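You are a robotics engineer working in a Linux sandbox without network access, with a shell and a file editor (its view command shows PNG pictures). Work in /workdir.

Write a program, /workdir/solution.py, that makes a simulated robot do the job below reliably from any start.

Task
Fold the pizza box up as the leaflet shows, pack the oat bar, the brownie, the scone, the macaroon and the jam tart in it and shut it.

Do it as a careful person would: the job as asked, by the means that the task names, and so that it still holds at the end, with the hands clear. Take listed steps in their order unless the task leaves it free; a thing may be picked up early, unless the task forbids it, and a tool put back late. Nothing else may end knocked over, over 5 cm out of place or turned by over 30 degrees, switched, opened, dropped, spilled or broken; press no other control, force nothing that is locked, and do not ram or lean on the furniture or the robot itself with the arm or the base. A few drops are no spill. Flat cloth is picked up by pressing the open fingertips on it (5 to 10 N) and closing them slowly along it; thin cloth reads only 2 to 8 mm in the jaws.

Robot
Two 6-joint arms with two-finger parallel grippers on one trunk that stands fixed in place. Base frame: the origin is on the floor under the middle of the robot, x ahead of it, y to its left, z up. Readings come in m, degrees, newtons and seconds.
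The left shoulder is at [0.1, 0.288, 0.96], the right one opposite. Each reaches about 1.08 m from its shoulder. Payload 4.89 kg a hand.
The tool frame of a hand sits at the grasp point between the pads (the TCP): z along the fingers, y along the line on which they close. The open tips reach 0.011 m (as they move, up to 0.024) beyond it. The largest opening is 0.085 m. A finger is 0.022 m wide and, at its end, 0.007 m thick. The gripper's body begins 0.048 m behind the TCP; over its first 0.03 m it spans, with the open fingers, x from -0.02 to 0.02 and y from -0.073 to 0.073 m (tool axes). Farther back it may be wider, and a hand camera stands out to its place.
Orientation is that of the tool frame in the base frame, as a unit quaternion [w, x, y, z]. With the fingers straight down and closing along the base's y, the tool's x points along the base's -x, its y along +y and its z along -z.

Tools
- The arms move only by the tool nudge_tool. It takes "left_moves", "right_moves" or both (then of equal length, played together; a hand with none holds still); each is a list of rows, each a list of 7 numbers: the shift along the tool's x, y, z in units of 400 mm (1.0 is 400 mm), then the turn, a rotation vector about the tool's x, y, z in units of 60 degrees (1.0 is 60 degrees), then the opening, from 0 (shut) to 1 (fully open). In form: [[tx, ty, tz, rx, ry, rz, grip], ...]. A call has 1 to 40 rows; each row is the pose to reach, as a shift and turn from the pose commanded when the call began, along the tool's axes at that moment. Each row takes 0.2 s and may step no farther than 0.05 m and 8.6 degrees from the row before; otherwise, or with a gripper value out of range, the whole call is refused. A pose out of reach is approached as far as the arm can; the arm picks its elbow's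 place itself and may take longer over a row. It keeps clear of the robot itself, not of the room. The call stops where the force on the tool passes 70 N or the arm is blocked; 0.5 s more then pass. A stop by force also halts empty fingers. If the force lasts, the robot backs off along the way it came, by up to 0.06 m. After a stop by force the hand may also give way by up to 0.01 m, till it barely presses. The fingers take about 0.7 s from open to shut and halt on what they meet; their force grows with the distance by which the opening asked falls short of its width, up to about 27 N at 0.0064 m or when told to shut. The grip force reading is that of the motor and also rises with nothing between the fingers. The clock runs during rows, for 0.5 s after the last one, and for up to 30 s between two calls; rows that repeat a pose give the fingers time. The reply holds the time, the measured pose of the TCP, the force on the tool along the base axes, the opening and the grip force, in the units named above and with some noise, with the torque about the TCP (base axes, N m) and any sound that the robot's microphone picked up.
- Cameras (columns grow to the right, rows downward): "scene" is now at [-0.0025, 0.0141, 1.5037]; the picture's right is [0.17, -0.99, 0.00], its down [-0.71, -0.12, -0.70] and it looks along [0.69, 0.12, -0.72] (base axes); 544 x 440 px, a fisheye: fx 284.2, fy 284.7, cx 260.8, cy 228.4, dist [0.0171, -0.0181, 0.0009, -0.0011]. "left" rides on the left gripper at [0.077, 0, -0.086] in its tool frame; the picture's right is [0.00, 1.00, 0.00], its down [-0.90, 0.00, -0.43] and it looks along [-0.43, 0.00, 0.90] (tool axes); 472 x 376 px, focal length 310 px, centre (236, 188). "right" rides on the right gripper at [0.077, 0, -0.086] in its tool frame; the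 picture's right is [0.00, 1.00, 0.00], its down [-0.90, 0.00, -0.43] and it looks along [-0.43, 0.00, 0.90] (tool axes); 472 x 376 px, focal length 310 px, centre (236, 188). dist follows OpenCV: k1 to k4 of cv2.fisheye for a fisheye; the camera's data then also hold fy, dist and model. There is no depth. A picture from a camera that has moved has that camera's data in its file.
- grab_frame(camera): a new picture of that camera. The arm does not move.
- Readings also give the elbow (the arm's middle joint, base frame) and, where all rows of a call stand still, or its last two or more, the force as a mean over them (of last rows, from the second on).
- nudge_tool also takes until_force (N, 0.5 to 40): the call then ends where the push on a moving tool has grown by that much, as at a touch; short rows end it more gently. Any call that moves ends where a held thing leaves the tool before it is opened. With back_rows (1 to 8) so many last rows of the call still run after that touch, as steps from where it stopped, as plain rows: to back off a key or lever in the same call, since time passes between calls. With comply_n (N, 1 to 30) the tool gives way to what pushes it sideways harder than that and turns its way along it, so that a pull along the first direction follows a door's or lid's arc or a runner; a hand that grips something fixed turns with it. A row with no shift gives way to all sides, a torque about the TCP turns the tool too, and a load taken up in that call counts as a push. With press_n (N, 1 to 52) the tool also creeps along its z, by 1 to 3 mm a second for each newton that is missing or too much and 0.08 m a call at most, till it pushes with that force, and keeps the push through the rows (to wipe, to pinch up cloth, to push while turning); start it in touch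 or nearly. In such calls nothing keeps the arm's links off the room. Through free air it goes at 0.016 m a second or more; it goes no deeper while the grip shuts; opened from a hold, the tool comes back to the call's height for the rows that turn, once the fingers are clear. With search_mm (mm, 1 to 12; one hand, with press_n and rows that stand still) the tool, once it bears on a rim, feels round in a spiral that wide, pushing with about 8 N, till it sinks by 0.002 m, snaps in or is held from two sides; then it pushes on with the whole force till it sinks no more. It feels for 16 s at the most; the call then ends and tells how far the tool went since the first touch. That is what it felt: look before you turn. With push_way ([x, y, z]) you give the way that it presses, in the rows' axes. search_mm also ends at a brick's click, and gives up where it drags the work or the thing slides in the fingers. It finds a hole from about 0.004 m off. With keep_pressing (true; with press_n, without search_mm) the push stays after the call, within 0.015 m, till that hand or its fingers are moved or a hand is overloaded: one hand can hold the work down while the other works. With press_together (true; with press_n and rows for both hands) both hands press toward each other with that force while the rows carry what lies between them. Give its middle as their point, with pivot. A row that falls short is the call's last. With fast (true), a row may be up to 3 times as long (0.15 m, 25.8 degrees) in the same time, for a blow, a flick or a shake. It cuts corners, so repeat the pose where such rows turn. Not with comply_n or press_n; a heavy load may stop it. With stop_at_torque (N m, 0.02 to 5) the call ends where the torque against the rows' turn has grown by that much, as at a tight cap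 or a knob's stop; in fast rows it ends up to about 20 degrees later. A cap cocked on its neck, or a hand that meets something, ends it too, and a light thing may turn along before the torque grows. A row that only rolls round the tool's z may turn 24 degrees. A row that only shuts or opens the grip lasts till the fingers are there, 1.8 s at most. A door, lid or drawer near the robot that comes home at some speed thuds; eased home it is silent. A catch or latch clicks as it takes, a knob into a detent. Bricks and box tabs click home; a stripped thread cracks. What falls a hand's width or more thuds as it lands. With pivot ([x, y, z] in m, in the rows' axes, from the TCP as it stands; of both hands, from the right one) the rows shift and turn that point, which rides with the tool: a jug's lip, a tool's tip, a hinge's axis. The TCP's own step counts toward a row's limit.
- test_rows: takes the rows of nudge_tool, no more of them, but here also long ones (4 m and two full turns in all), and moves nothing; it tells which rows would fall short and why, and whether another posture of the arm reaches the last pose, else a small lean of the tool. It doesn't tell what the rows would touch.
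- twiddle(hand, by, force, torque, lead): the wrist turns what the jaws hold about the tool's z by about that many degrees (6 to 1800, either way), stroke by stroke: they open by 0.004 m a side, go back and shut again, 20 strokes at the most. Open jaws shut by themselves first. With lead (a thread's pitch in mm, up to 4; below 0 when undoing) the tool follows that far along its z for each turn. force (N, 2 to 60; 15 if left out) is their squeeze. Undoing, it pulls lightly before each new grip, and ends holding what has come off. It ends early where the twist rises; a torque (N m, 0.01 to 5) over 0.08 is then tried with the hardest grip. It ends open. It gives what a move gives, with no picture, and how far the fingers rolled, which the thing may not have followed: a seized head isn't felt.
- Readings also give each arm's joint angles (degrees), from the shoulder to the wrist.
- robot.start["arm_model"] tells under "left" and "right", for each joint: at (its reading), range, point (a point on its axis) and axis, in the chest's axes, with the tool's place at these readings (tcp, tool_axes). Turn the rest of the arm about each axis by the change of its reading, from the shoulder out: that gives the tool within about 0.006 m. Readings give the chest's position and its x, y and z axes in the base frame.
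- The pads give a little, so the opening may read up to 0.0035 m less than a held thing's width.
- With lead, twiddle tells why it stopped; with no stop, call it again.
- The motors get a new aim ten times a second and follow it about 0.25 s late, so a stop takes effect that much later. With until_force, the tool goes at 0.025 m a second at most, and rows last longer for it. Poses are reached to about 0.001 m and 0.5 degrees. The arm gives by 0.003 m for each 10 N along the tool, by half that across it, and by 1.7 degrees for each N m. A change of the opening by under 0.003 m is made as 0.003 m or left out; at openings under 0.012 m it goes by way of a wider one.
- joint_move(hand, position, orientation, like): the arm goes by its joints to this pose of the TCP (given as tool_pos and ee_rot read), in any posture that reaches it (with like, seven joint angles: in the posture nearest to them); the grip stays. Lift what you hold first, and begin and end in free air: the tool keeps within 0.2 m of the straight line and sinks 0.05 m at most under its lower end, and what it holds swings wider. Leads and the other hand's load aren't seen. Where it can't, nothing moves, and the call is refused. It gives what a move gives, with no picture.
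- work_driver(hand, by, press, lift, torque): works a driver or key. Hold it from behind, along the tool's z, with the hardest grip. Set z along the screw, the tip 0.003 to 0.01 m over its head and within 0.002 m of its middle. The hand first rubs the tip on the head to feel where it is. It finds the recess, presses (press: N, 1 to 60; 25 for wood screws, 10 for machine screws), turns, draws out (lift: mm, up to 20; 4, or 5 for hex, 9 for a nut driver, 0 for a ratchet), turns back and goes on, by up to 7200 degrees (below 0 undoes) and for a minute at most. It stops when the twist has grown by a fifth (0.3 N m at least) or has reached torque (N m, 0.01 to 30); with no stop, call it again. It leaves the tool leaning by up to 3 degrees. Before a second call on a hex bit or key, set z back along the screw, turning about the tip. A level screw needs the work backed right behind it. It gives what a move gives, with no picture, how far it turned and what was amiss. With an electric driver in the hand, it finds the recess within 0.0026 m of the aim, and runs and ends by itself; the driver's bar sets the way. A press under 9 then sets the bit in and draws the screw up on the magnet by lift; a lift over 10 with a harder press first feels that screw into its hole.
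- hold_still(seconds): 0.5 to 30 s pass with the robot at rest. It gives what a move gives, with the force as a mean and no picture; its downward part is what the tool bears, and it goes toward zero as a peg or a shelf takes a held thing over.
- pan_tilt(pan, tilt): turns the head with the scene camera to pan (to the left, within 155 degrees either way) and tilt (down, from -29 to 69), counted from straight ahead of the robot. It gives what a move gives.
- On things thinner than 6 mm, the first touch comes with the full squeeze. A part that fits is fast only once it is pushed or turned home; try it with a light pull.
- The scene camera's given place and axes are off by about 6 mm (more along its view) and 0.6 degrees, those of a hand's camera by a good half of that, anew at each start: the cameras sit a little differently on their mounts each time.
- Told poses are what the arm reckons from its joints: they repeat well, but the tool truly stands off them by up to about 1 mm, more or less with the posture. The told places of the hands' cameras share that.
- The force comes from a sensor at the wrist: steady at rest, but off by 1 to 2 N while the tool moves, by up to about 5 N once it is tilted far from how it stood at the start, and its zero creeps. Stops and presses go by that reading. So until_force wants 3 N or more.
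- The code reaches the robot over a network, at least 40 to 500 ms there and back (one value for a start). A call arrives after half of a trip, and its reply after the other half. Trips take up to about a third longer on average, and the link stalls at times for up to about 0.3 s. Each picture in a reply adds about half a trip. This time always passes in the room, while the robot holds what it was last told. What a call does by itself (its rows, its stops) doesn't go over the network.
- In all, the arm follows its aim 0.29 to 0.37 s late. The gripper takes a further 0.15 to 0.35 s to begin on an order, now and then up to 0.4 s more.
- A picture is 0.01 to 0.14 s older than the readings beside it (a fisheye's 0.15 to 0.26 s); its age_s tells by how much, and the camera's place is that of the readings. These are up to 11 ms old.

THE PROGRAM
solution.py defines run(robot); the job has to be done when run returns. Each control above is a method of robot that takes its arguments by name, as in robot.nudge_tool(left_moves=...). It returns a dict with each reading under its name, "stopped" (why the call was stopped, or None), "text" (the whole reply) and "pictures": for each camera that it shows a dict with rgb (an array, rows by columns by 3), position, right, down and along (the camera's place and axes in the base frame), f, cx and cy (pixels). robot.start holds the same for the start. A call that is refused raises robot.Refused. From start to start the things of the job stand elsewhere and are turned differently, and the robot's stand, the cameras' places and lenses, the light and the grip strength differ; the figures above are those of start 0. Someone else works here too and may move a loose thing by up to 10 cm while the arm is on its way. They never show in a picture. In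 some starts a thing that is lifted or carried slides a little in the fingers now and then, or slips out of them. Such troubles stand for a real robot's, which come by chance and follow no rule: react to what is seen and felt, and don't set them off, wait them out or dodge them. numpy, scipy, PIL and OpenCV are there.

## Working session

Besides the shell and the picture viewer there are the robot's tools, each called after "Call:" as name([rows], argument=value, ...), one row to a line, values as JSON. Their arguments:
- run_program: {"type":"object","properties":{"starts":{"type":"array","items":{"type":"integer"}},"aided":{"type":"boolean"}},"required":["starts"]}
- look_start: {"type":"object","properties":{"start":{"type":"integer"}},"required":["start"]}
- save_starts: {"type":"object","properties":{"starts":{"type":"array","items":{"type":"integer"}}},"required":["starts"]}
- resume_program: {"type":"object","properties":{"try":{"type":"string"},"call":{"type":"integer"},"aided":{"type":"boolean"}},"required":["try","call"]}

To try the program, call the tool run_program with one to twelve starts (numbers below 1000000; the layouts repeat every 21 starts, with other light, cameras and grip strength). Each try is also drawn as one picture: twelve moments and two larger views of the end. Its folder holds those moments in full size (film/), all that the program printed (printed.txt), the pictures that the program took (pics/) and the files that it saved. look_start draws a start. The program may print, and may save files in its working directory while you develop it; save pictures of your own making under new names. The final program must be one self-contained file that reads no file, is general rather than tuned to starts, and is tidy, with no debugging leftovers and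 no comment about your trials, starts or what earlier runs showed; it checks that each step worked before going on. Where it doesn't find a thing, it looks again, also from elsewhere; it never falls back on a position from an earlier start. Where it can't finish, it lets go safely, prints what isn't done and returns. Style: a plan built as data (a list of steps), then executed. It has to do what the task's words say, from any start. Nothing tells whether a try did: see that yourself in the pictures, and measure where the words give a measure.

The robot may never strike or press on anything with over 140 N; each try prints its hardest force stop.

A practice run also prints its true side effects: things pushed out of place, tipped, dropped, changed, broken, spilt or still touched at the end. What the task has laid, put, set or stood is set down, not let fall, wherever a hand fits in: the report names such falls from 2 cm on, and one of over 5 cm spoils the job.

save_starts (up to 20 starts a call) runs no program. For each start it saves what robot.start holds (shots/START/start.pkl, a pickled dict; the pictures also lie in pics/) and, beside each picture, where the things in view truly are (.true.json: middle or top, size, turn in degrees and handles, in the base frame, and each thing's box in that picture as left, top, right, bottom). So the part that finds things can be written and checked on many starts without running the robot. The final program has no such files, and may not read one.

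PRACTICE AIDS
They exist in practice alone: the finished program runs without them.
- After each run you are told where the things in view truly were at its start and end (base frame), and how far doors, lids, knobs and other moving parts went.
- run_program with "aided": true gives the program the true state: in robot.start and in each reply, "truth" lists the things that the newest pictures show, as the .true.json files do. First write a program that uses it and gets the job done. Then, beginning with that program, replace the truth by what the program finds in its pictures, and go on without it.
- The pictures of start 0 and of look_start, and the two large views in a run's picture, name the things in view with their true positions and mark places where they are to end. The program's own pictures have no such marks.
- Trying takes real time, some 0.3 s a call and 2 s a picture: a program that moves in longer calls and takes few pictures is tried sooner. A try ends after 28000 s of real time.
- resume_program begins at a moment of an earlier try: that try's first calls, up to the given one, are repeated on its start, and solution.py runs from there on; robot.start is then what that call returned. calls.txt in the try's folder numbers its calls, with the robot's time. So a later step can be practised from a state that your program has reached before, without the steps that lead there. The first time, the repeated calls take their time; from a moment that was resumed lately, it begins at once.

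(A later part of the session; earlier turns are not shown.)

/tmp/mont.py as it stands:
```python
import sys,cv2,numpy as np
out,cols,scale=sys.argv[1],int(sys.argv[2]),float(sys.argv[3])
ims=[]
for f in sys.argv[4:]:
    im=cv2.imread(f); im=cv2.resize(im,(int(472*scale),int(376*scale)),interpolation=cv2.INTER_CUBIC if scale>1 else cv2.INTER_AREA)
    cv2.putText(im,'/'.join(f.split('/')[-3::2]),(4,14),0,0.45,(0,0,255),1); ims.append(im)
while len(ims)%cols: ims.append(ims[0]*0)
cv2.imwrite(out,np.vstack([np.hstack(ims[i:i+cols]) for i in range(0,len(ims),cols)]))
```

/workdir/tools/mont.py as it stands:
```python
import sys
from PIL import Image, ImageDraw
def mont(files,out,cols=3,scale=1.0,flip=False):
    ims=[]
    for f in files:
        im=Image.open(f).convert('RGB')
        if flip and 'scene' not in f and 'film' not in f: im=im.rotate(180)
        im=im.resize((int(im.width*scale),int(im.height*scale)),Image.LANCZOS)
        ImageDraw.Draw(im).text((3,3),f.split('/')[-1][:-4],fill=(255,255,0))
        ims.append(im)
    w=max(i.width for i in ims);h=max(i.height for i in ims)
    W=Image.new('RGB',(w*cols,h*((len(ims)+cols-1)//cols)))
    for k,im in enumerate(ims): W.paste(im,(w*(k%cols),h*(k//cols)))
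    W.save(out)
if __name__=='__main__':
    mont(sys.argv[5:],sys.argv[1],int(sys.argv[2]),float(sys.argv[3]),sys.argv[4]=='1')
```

View /tmp/inbox.png

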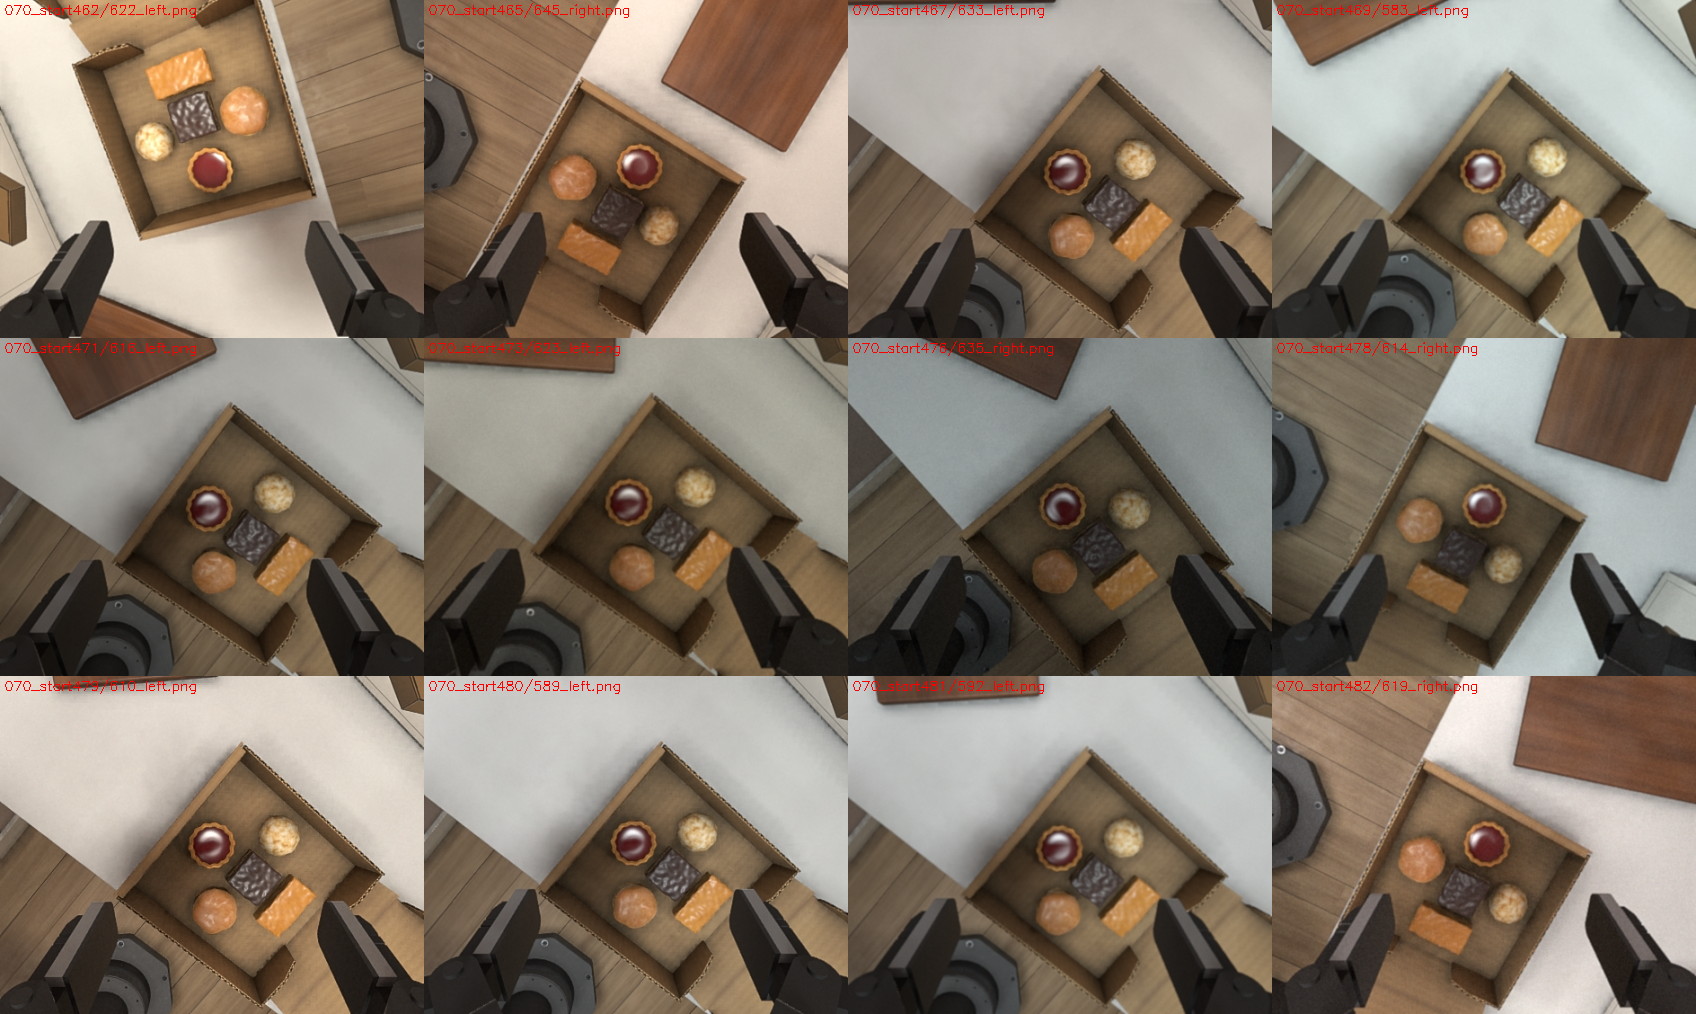

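View /tmp/last.png

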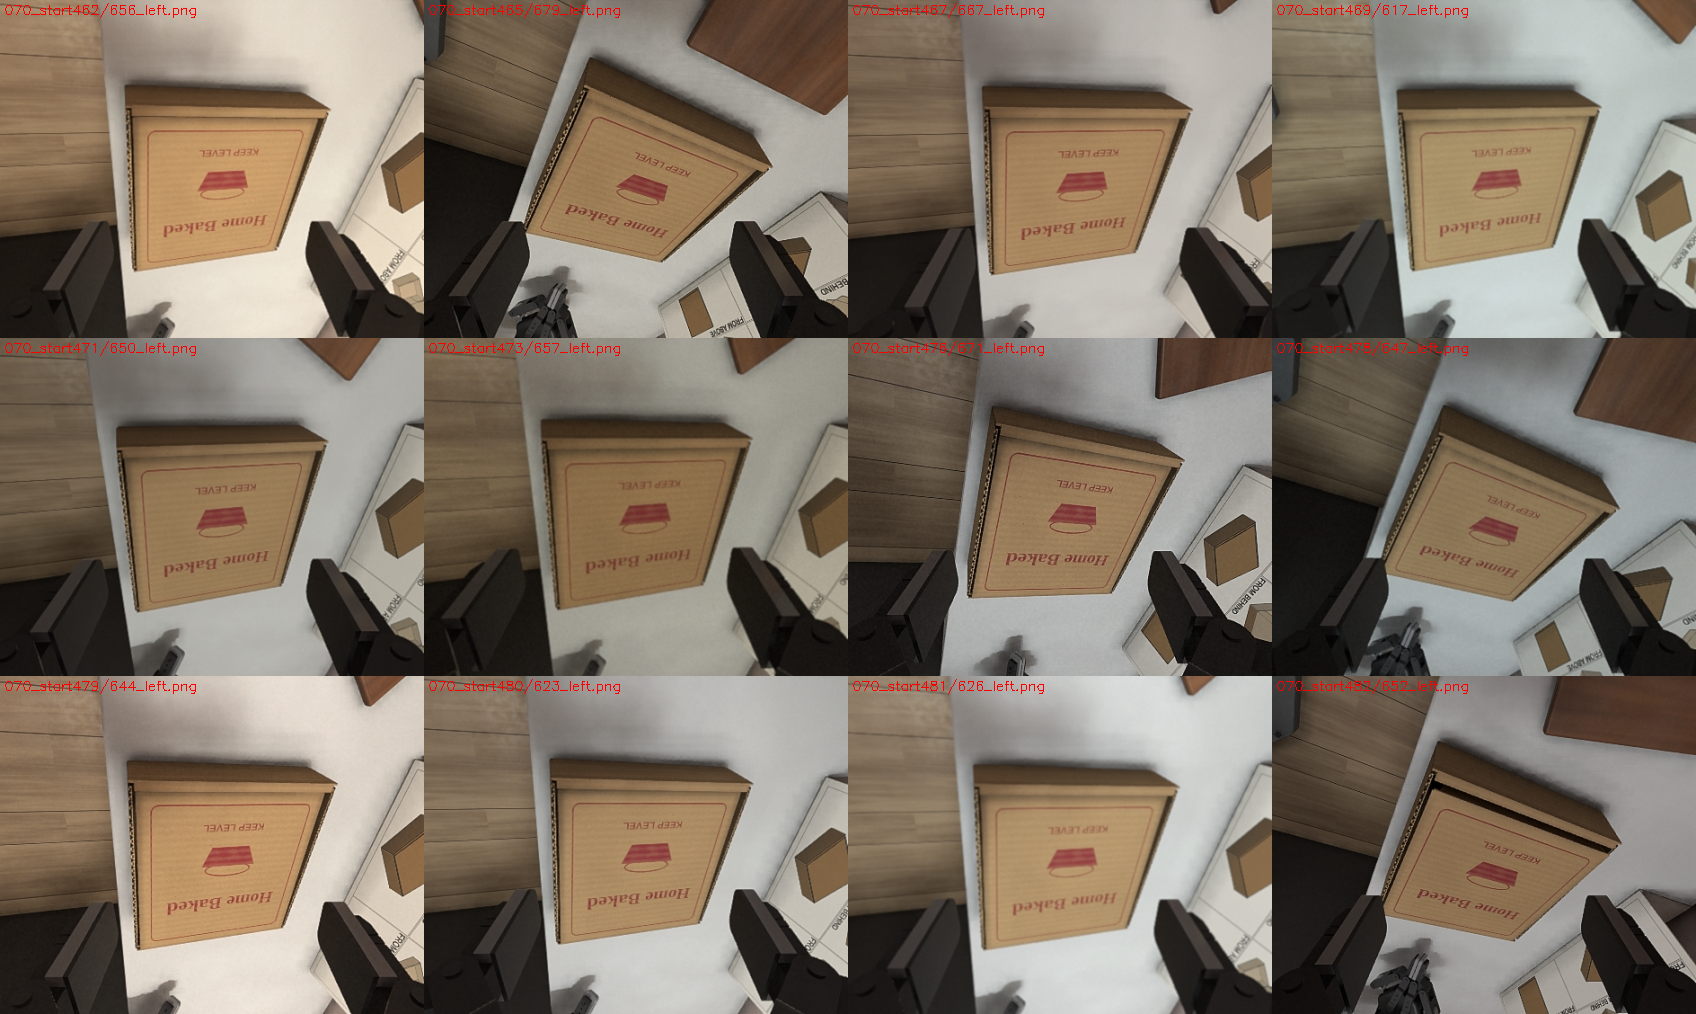

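View /tmp/ends.png

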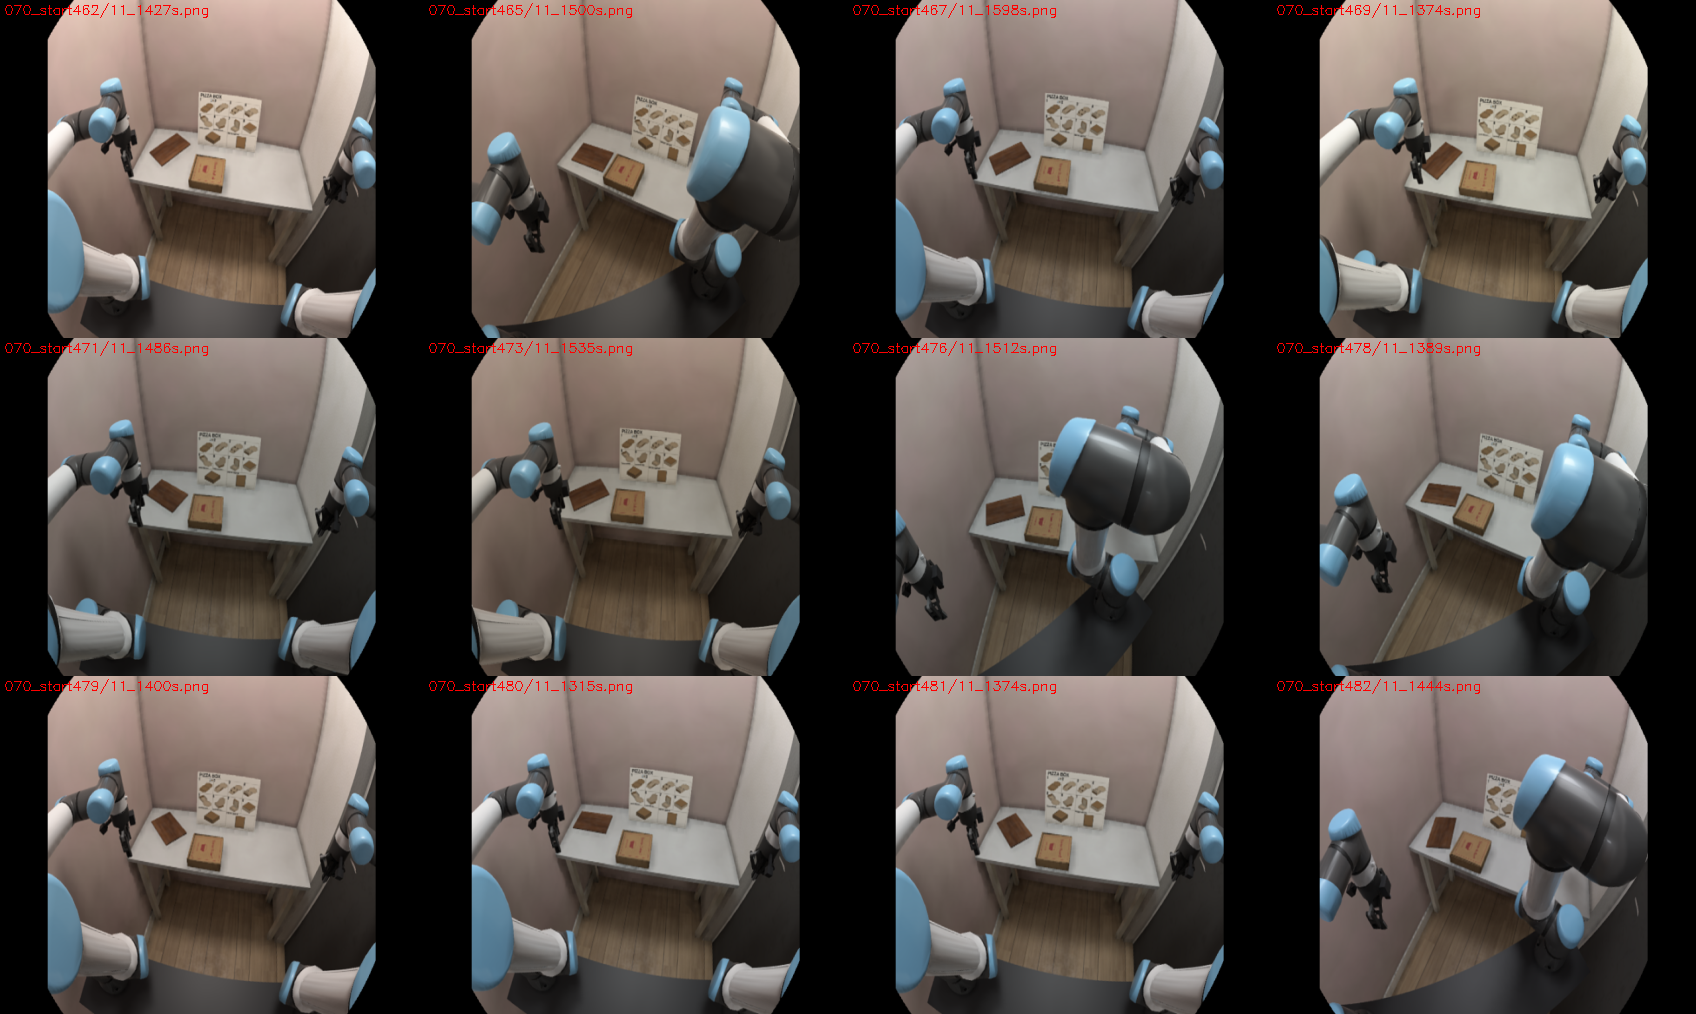

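```bash
cd /workdir && head -5 runs/070_start462/calls.txt | cut -c1-300; grep -n "is not between the fingers\|came down on" solution.py; grep -il "thud" runs/070_start*/calls.txt; grep -ih "stopped\|leaves\|slip" runs/070_start*/calls.txt | cut -c1-160 | head; n=$(grep -n "is not between the fingers" solution.py | head -1 | cut -d: -f1); sed -n "$((n-60)),$((n+50))p" solution.py
```

```text
1 2.1 s nudge_tool
2 3.8 s nudge_tool
3 5.2 s pan_tilt
4 6.5 s hold_still
5 6.6 s grab_frame
1471:        raise Failed(f"the fingers came down on the {name}")
1474:        raise Failed(f"the {name} is not between the fingers")
1670:        raise Failed(f"the fingers came down on the {name}")
1673:        raise Failed(f"the {name} is not between the fingers")
2203:                raise Slipped(f"the {name} is not between the fingers")
2213:        raise Failed(f"the fingers came down on the {name}")
    rig, begin = cell.rig, np.clip(cell.carton.angles[name] - 12, 8, 45)

    def arc(carton, along, R, angles):
        crease, out, _ = carton.crease(name, along)
        return [behind_panel(R, crease, out, PANELS[name].length, a, 0.01, cell.top) for a in angles]

    def stroke(carton, along, *lean):
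        out = carton.crease(name)[1]
        R, cost = finger_axes(out, *lean)
        poses = arc(carton, along, R, (begin, 60, 90, 115, to))
        first = poses[0].shifted(0.008 * out)
        return cost + 0.001 * alongs.index(along), [first.shifted(0.075 * Z), first, *poses, poses[2].shifted(0.05 * Z)]

    hand, (along, *_), poses = cell.together(stroke, [alongs, (0, -12, 15, 28), (0, -15, 15, -28, 28), FLIPS], spots,
                                             with_children(name), either(name, 60, 90, 115, to))
    idle = rig.force(hand)
    rig.move(hand, [poses[1], *arc(cell.carton, along, poses[0].R, np.arange(to, begin, -5)[::-1])], step=0.02, dwell=1)
    borne = np.linalg.norm(rig.force(hand) - idle)
    rig.wait(9)
    rig.move(hand, arc(cell.carton, along, poses[0].R, np.arange(to, 69, -8)), step=0.025)
    cell.rise(hand)
    cell.carton = cell.carton.folded({name: KEEPS * (to - 4) if borne > 1.8 else 0})


def fold_up(cell, name, alongs, spots, rest, least):
    """Fold a panel that lies on the table so that it comes to rest at an angle, and no lower than least."""
    to = 4 + rest / KEEPS
    for _ in range(3):
        if cell.carton.angles[name] < 12:
            lift_edge(cell, name, alongs, spots)
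        push_over(cell, name, alongs, spots, to)
        cell.look(focus=(0, np.clip(spots[0][1], -0.16, 0)), watch=either(name, 68, 50, 20, 0))
        if cell.carton.angles[name] > least:
            return
        to = min(to + min(rest - cell.carton.angles[name], 4) / KEEPS, 166)
    raise Failed(f"the {name} does not stay up")


def fold_ear(cell, name, spots, to):
    """Pinch an ear from above and turn it about its crease."""
    rig, side, now = cell.rig, PANELS[name].parent, cell.carton.angles[name]

    def pinch(carton, angle, flip, lean, grip=0.0, over=0.0):
        upright = carton.folded({side: np.clip(carton.angles[side], 86, 89.5)})
        crease, out, inner = upright.crease(name)
        up, away = upright.plate(side)[2], swing(out, inner, angle)[0]
        wrist = swing(up, away, lean)[0]
        return Pose(crease + 0.038 * away + (0.013 + over) * up + tip_depth(0) * wrist, axes(-wrist, flip * away), grip)

    def stroke(carton, *grasp):
        return 0.0008 * abs(grasp[1]), [pinch(carton, now, *grasp, 0.55, 0.045), pinch(carton, now, *grasp, 0.55),
                                        *(pinch(carton, a, *grasp) for a in (45, 80, 115, to)),
                                        pinch(carton, 92, *grasp, 0.25, 0.045)]

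    hand, grasp, poses = cell.together(stroke, [FLIPS, (0, -8, 8, -16, 16)], spots, with_children(side),
                                       either(name, now, 90, to))
    if rig.move(hand, [poses[1]], step=0.005, until_force=6):
        raise Failed(f"the fingers came down on the {name}")
    rig.grip(hand, 0)
    if not 0.001 < rig.width(hand) < 0.006:
        raise Failed(f"the {name} is not between the fingers")
    rig.move(hand, [pinch(cell.carton, a, *grasp) for a in np.linspace(now, to, 20)])
    rig.wait(9)
    held = 0.001 < rig.width(hand) < 0.006
    rig.move(hand, [pinch(cell.carton, a, *grasp) for a in np.linspace(to, 92, 9)])
    rig.grip(hand, 0.25)
    rig.move(hand, [poses[-1]], step=0.025)
    if not held:
        raise Failed(f"the {name} slipped out of the fingers")
    cell.carton = cell.carton.folded({name: KEEPS * to})


def wall_state(wall, roll):
    return {"front wall": wall, "wall top": roll / 3, "inner wall": roll * 2 / 3}


FRONT = [*with_children("front wall"), "near front ear", "far front ear"]


def raise_front(cell, spots):
    """Get under the inner wall, stand the front wall up against the ears and start the roll."""
    rig = cell.rig
    states = [(0, 16), (10, 20), (20, 22), (35, 24), (50, 25), (65, 25), (80, 25), (90, 30), (91, 50), (91, 70), (91, 90)]
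    if cell.carton.angles["inner wall"] < 12:
        lift_edge(cell, "inner wall", (0,), spots)

    def arc(carton, R):
        return [behind_panel(R, carton.folded(wall_state(wall, roll)).crease("inner wall")[0], carton.y,
                             PANELS["inner wall"].length, wall + roll, 0.012, cell.top) for wall, roll in states]

    def stroke(carton, outward, *lean):
        R, cost = finger_axes(carton.y, outward, *lean)
        poses = arc(carton, R)
        first = poses[0].shifted(0.012 * carton.y)
        return cost - 0.0008 * outward, [first.shifted(0.08 * Z), first, *poses[::2], poses[-1].shifted(0.06 * Z)]

    hand, _, poses = cell.together(stroke, [(22, 10), (0, -15, 15, -28, 28), FLIPS], spots, FRONT,
                                   [wall_state(*state) for state in states[::3]])
    way, idle = arc(cell.carton, poses[0].R), rig.force(hand)
    rig.move(hand, [poses[1]], step=0.025)
    rig.move(hand, way, step=0.006, dwell=1)
    borne = np.linalg.norm(rig.force(hand) - idle)
    rig.move(hand, [*way[-2:3:-1], way[4].shifted(0.02 * cell.carton.y + 0.03 * Z)], step=0.02)
    cell.rise(hand)
    if borne < 2:
        raise Failed("the front wall was not felt")
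    cell.carton = cell.carton.folded(wall_state(49, 36))


def top_press(carton, x, lean, back, roll):
    """A push down on the top of the front wall with the shut fingertips."""
```

```bash
cd /workdir && for s in 462 465 467 471 479; do echo "== $s"; ls runs/070_start$s/pics/*.png | xargs -n1 basename | awk -F_ '$1>=430' | tr '\n' ' '; echo; done; cmp solution.py runs/070_start462/solution.py && echo "solution.py is the tested file"
```

```text
== 462
433_right.png 436_left.png 446_left.png 449_scene.png 452_left.png 455_left.png 464_scene.png 472_left.png 475_left.png 478_scene.png 481_left.png 484_left.png 493_scene.png 501_left.png 504_left.png 507_scene.png 510_left.png 513_left.png 522_scene.png 530_left.png 534_left.png 537_scene.png 540_left.png 543_left.png 552_scene.png 560_left.png 563_left.png 566_scene.png 569_left.png 572_left.png 582_left.png 588_scene.png 590_scene.png 593_left.png 596_scene.png 599_left.png 602_left.png 611_scene.png 619_left.png 622_left.png 625_left.png 628_left.png 633_left.png 644_left.png 656_left.png 
== 465
434_right.png 444_right.png 450_left.png 453_left.png 461_left.png 464_scene.png 468_right.png 471_right.png 481_scene.png 483_scene.png 486_left.png 489_scene.png 493_right.png 496_right.png 505_scene.png 513_right.png 516_right.png 519_scene.png 522_right.png 525_right.png 534_scene.png 542_right.png 545_right.png 548_scene.png 552_right.png 555_right.png 567_right.png 570_scene.png 580_right.png 583_right.png 586_scene.png 590_right.png 593_right.png 602_scene.png 610_right.png 613_right.png 616_scene.png 620_right.png 624_right.png 634_scene.png 642_right.png 645_right.png 648_right.png 651_right.png 656_left.png 666_left.png 679_left.png 
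== 467
437_right.png 443_right.png 447_left.png 456_left.png 459_scene.png 462_left.png 465_left.png 474_scene.png 482_left.png 485_left.png 488_scene.png 491_left.png 494_left.png 503_scene.png 511_left.png 514_left.png 517_scene.png 520_left.png 523_left.png 532_scene.png 540_left.png 543_left.png 546_scene.png 549_left.png 553_left.png 563_left.png 569_scene.png 571_scene.png 574_right.png 577_scene.png 580_left.png 584_left.png 593_scene.png 601_left.png 604_left.png 607_scene.png 610_left.png 613_left.png 622_scene.png 630_left.png 633_left.png 636_left.png 639_left.png 644_left.png 654_left.png 667_left.png 
== 471
431_left.png 439_right.png 442_scene.png 445_left.png 449_left.png 459_left.png 465_scene.png 467_scene.png 470_left.png 473_scene.png 476_left.png 479_left.png 488_scene.png 496_left.png 499_left.png 502_scene.png 505_left.png 509_left.png 518_scene.png 526_left.png 529_left.png 532_scene.png 535_left.png 538_left.png 547_scene.png 555_left.png 558_left.png 561_scene.png 564_left.png 567_left.png 576_scene.png 584_left.png 587_left.png 590_scene.png 593_left.png 596_left.png 605_scene.png 613_left.png 616_left.png 619_left.png 622_left.png 627_left.png 638_left.png 650_left.png 
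== 479
431_left.png 440_right.png 443_scene.png 446_left.png 450_left.png 459_scene.png 467_left.png 470_left.png 473_scene.png 476_left.png 479_left.png 489_scene.png 491_scene.png 494_left.png 497_scene.png 500_left.png 503_left.png 512_scene.png 520_left.png 523_left.png 526_scene.png 529_left.png 532_left.png 541_scene.png 549_left.png 552_left.png 555_scene.png 558_left.png 561_left.png 570_scene.png 578_left.png 581_left.png 584_scene.png 587_left.png 590_left.png 599_scene.png 607_left.png 610_left.png 613_left.png 616_left.png 621_left.png 631_left.png 644_left.png 
solution.py is the tested file
```

```bash
cd /workdir && sed -n 2165,2275p solution.py; r=runs/070_start; python3 /tmp/mont.py /tmp/retry.png 4 0.8 \
${r}462/pics/569_left.png ${r}462/pics/572_left.png ${r}462/pics/582_left.png ${r}462/pics/599_left.png \
${r}467/pics/549_left.png ${r}467/pics/553_left.png ${r}467/pics/563_left.png ${r}467/pics/580_left.png \
${r}471/pics/445_left.png ${r}471/pics/449_left.png ${r}471/pics/459_left.png ${r}471/pics/476_left.png \
${r}465/pics/468_right.png ${r}465/pics/471_right.png ${r}465/pics/493_right.png ${r}465/pics/567_right.png \
${r}479/pics/476_left.png ${r}479/pics/479_left.png ${r}479/pics/500_left.png ${r}479/pics/503_left.png
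```

```text
    if pastry.tilt == ON_EDGE:
        rolls, blocks = (0, 180), cell.carton.blocks()
    choices = [rolls, (0, -12, 12, -24, 24, -34, 34, -43, 43), (0, 12, 22), (0, 1), (0, 0.15)]
    for slot, facing in itertools.product(slots, range(0, 180, max(kind.turns, 45))):
        with contextlib.suppress(OutOfReach):
            return cell.alone(lambda _, *choice: transfer(cell, name, pastry, *choice),
                              [[slot], (facing, facing + 180), *choices], blocks, without=["board"])
    raise OutOfReach(f"the fingers have no room to take the {name} to a free place")


def lower(rig, hand, pose, **options):
    """Let a hand gently down into a pose. Returns whether it got there, or nearly."""
    rig.move(hand, [pose.shifted(0.034 * Z)], step=0.015, **options)
    rig.move(hand, [pose], step=0.002, until_force=3.5, **options)
    return rig.place(hand)[2] < pose.p[2] + 0.01


def move_pastry(cell, name, slots):
    """Take a pastry to one of the slots, or back where it was if that goes wrong. Returns the slot."""
    rig, pastry = cell.rig, cell.pastries[name]
    kind = shape(name, pastry.tilt)
    hand, choice, _, _ = go_to_pastry(cell, name, slots)
    view = cell.view(hand)
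    score, near = fit_pastry(view, kind, likeness(view, kind.looks, SHADOW), pastry.foot)
    turned = twist(kind, near.yaw - pastry.yaw)
    if score > 0.9 * kind.sure and np.linalg.norm(near.foot - pastry.foot) < 0.007 and abs(turned) < 10:
        pastry = pastry._replace(foot=(pastry.foot + near.foot) / 2, yaw=pastry.yaw + turned / 2)
    elif pastry.tilt != ON_EDGE:
        raise Failed(f"the {name} is not where it was")
    above, take, *carry, put, _ = transfer(cell, name, pastry, *choice)[1]
    top = pastry.foot + top_outline(kind, pastry, take.p + take.R @ CAMERA_PLACE)[0]
    held_pixels = view.pixels(top + rig.aim[hand].p - take.p)

    def still_held():
        if not rig.feels_load(hand):
            view = cell.view(hand)
            seen = view.at(held_pixels[None], likeness(view, kind.looks, SHADOW)).mean()
            if seen < 0.35:
                raise Slipped(f"the {name} is not between the fingers")

    def set_down(pose):
        if not lower(rig, hand, pose, check=still_held):
            raise Failed(f"something is in the way of the {name}")
        rig.grip(hand, pose.grip, dwell=2)
        rig.shift(hand, 0.09 * Z, step=0.02)

    rig.move(hand, [above])
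    if not lower(rig, hand, take):
        raise Failed(f"the fingers came down on the {name}")
    rig.grip(hand, carry[0].grip - kind.squeeze / STROKE, dwell=4)
    rig.trail[hand].clear()
    try:
        rig.move(hand, carry[:1], step=0.02, check=still_held)
        still_held()
        rig.move(hand, carry[1:], step=0.02, check=still_held)
        cell.glance("scene")
        still_held()
        set_down(put)
    except Slipped:
        cell.fallen[name] = rig.place(hand)
        raise
    except Failed:
        way_back = [pose for pose in reversed(rig.trail[hand]) if pose.p[2] > carry[0].p[2] - 0.005]
        rig.move(hand, way_back, step=0.02, check=still_held)
        set_down(take)
        raise
    finally:
        rig.trail[hand].clear()
        cell.pastries[name] = Pastry(np.array([*rig.place(hand)[:2], cell.top]), 0.0)
    return choice[0]


def face_hue(cell, name, side):
    """The hue of one face of a pastry that stands on edge, seen aslant."""
    pastry, (_, width, height) = cell.pastries[name], PASTRIES[name].size
    along, out = swing(X, Y, pastry.yaw + 90 - 90 * side)
    middle = pastry.foot + out * height / 2 + Z * width / 2
    _, option, body = max(cell.viewpoints(HANDS, middle, 0.25, slant=30), default=(0, None, None),
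                          key=lambda entry: entry[0] + 0.06 * min(-out @ entry[1].poses[0].R @ CAMERA_AXES[:, 2], 0.6))
    if option is None:
        raise OutOfReach(f"the {name} cannot be seen from the side")
    cell.make_way(option.hand, body)
    cell.travel(option.hand, option.poses[0])
    view = cell.view(option.hand)
    face = np.array([[middle + a * along + b * Z for a in (-0.006, 0, 0.006)] for b in (-0.005, 0, 0.005)])
    return np.median(view.at(view.pixels(face), view.looks)[..., 0])


def roomy_places(cell, name):
    """Places on the board that are far from the other pastries; the best first."""
    board, blocks = cell.fixtures["board"], things_round(cell, name)
    places = grid(board.centre * [1, 1, 0] + (cell.top + BOARD) * Z, board.R[:, 0], board.half[:2] - 0.06, 0.02)
    return sorted(places.reshape(-1, 3), key=lambda place: 0.1 * stretch(place)
                  - min(block_gap(np.array([[*place, 0]]), blocks), 0.065))[:6]


def lay_flat(cell, name):
    """Tip a pastry that stands on edge over with a finger: onto its base, which is yellower than a top that is unlike
    the sides, or else back toward where it fell. One that has no room for that in the box is carried to the board
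    instead. Returns whether either could be done."""
    pastry, blocks = cell.pastries[name], things_round(cell, name)
    _, width, height = PASTRIES[name].size
    sides = [min(FLIPS, key=lambda side: face_hue(cell, name, side))] if name in SIDES else FLIPS

    def room(side):
        foot = pastry.foot - side * swing(X, Y, pastry.yaw)[1] * (height + width) / 2
        return block_gap(rim(name, Pastry(foot, pastry.yaw)), blocks)

    def stroke(_, side, *lean):
        out = side * swing(X, Y, pastry.yaw)[1]
        R, cost = finger_axes(out, *lean)
```

View /tmp/retry.png

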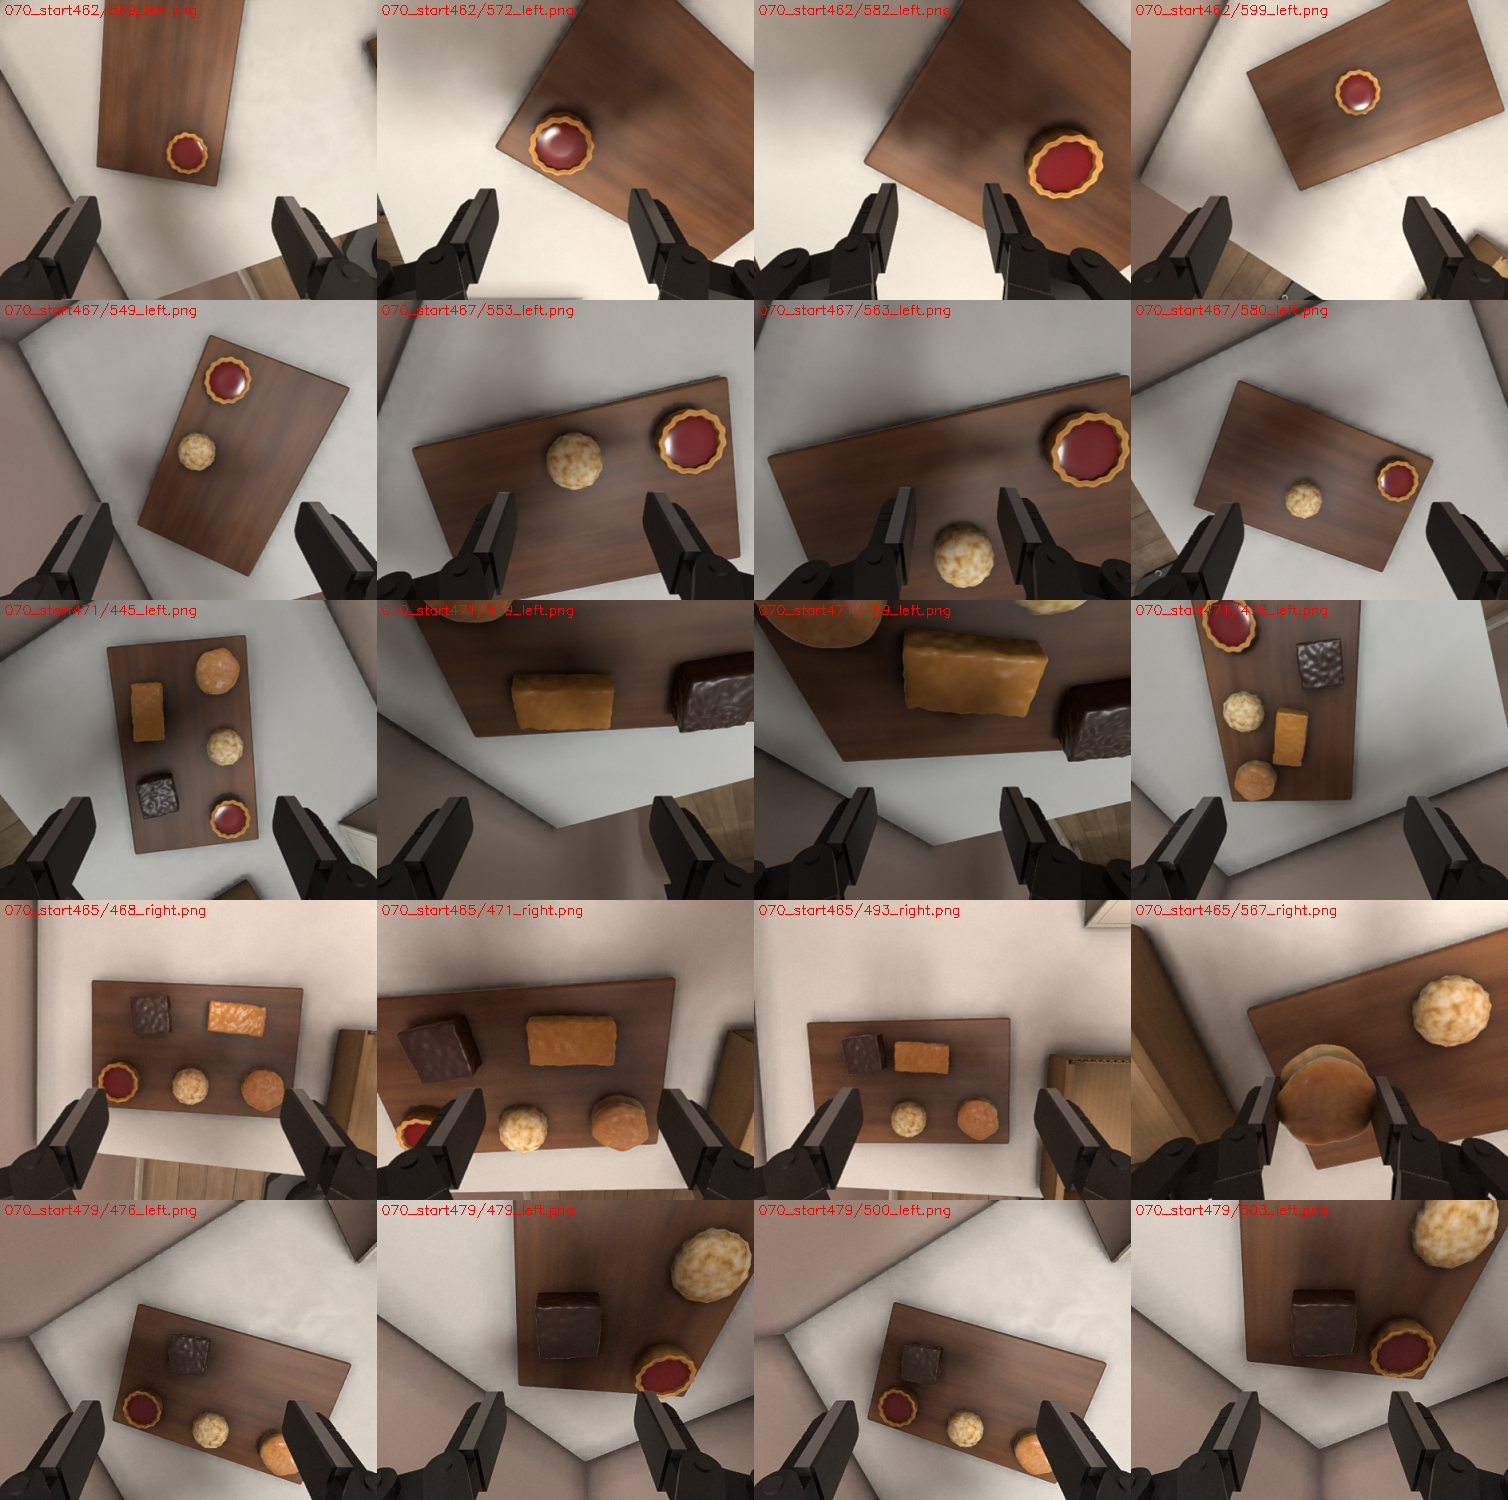

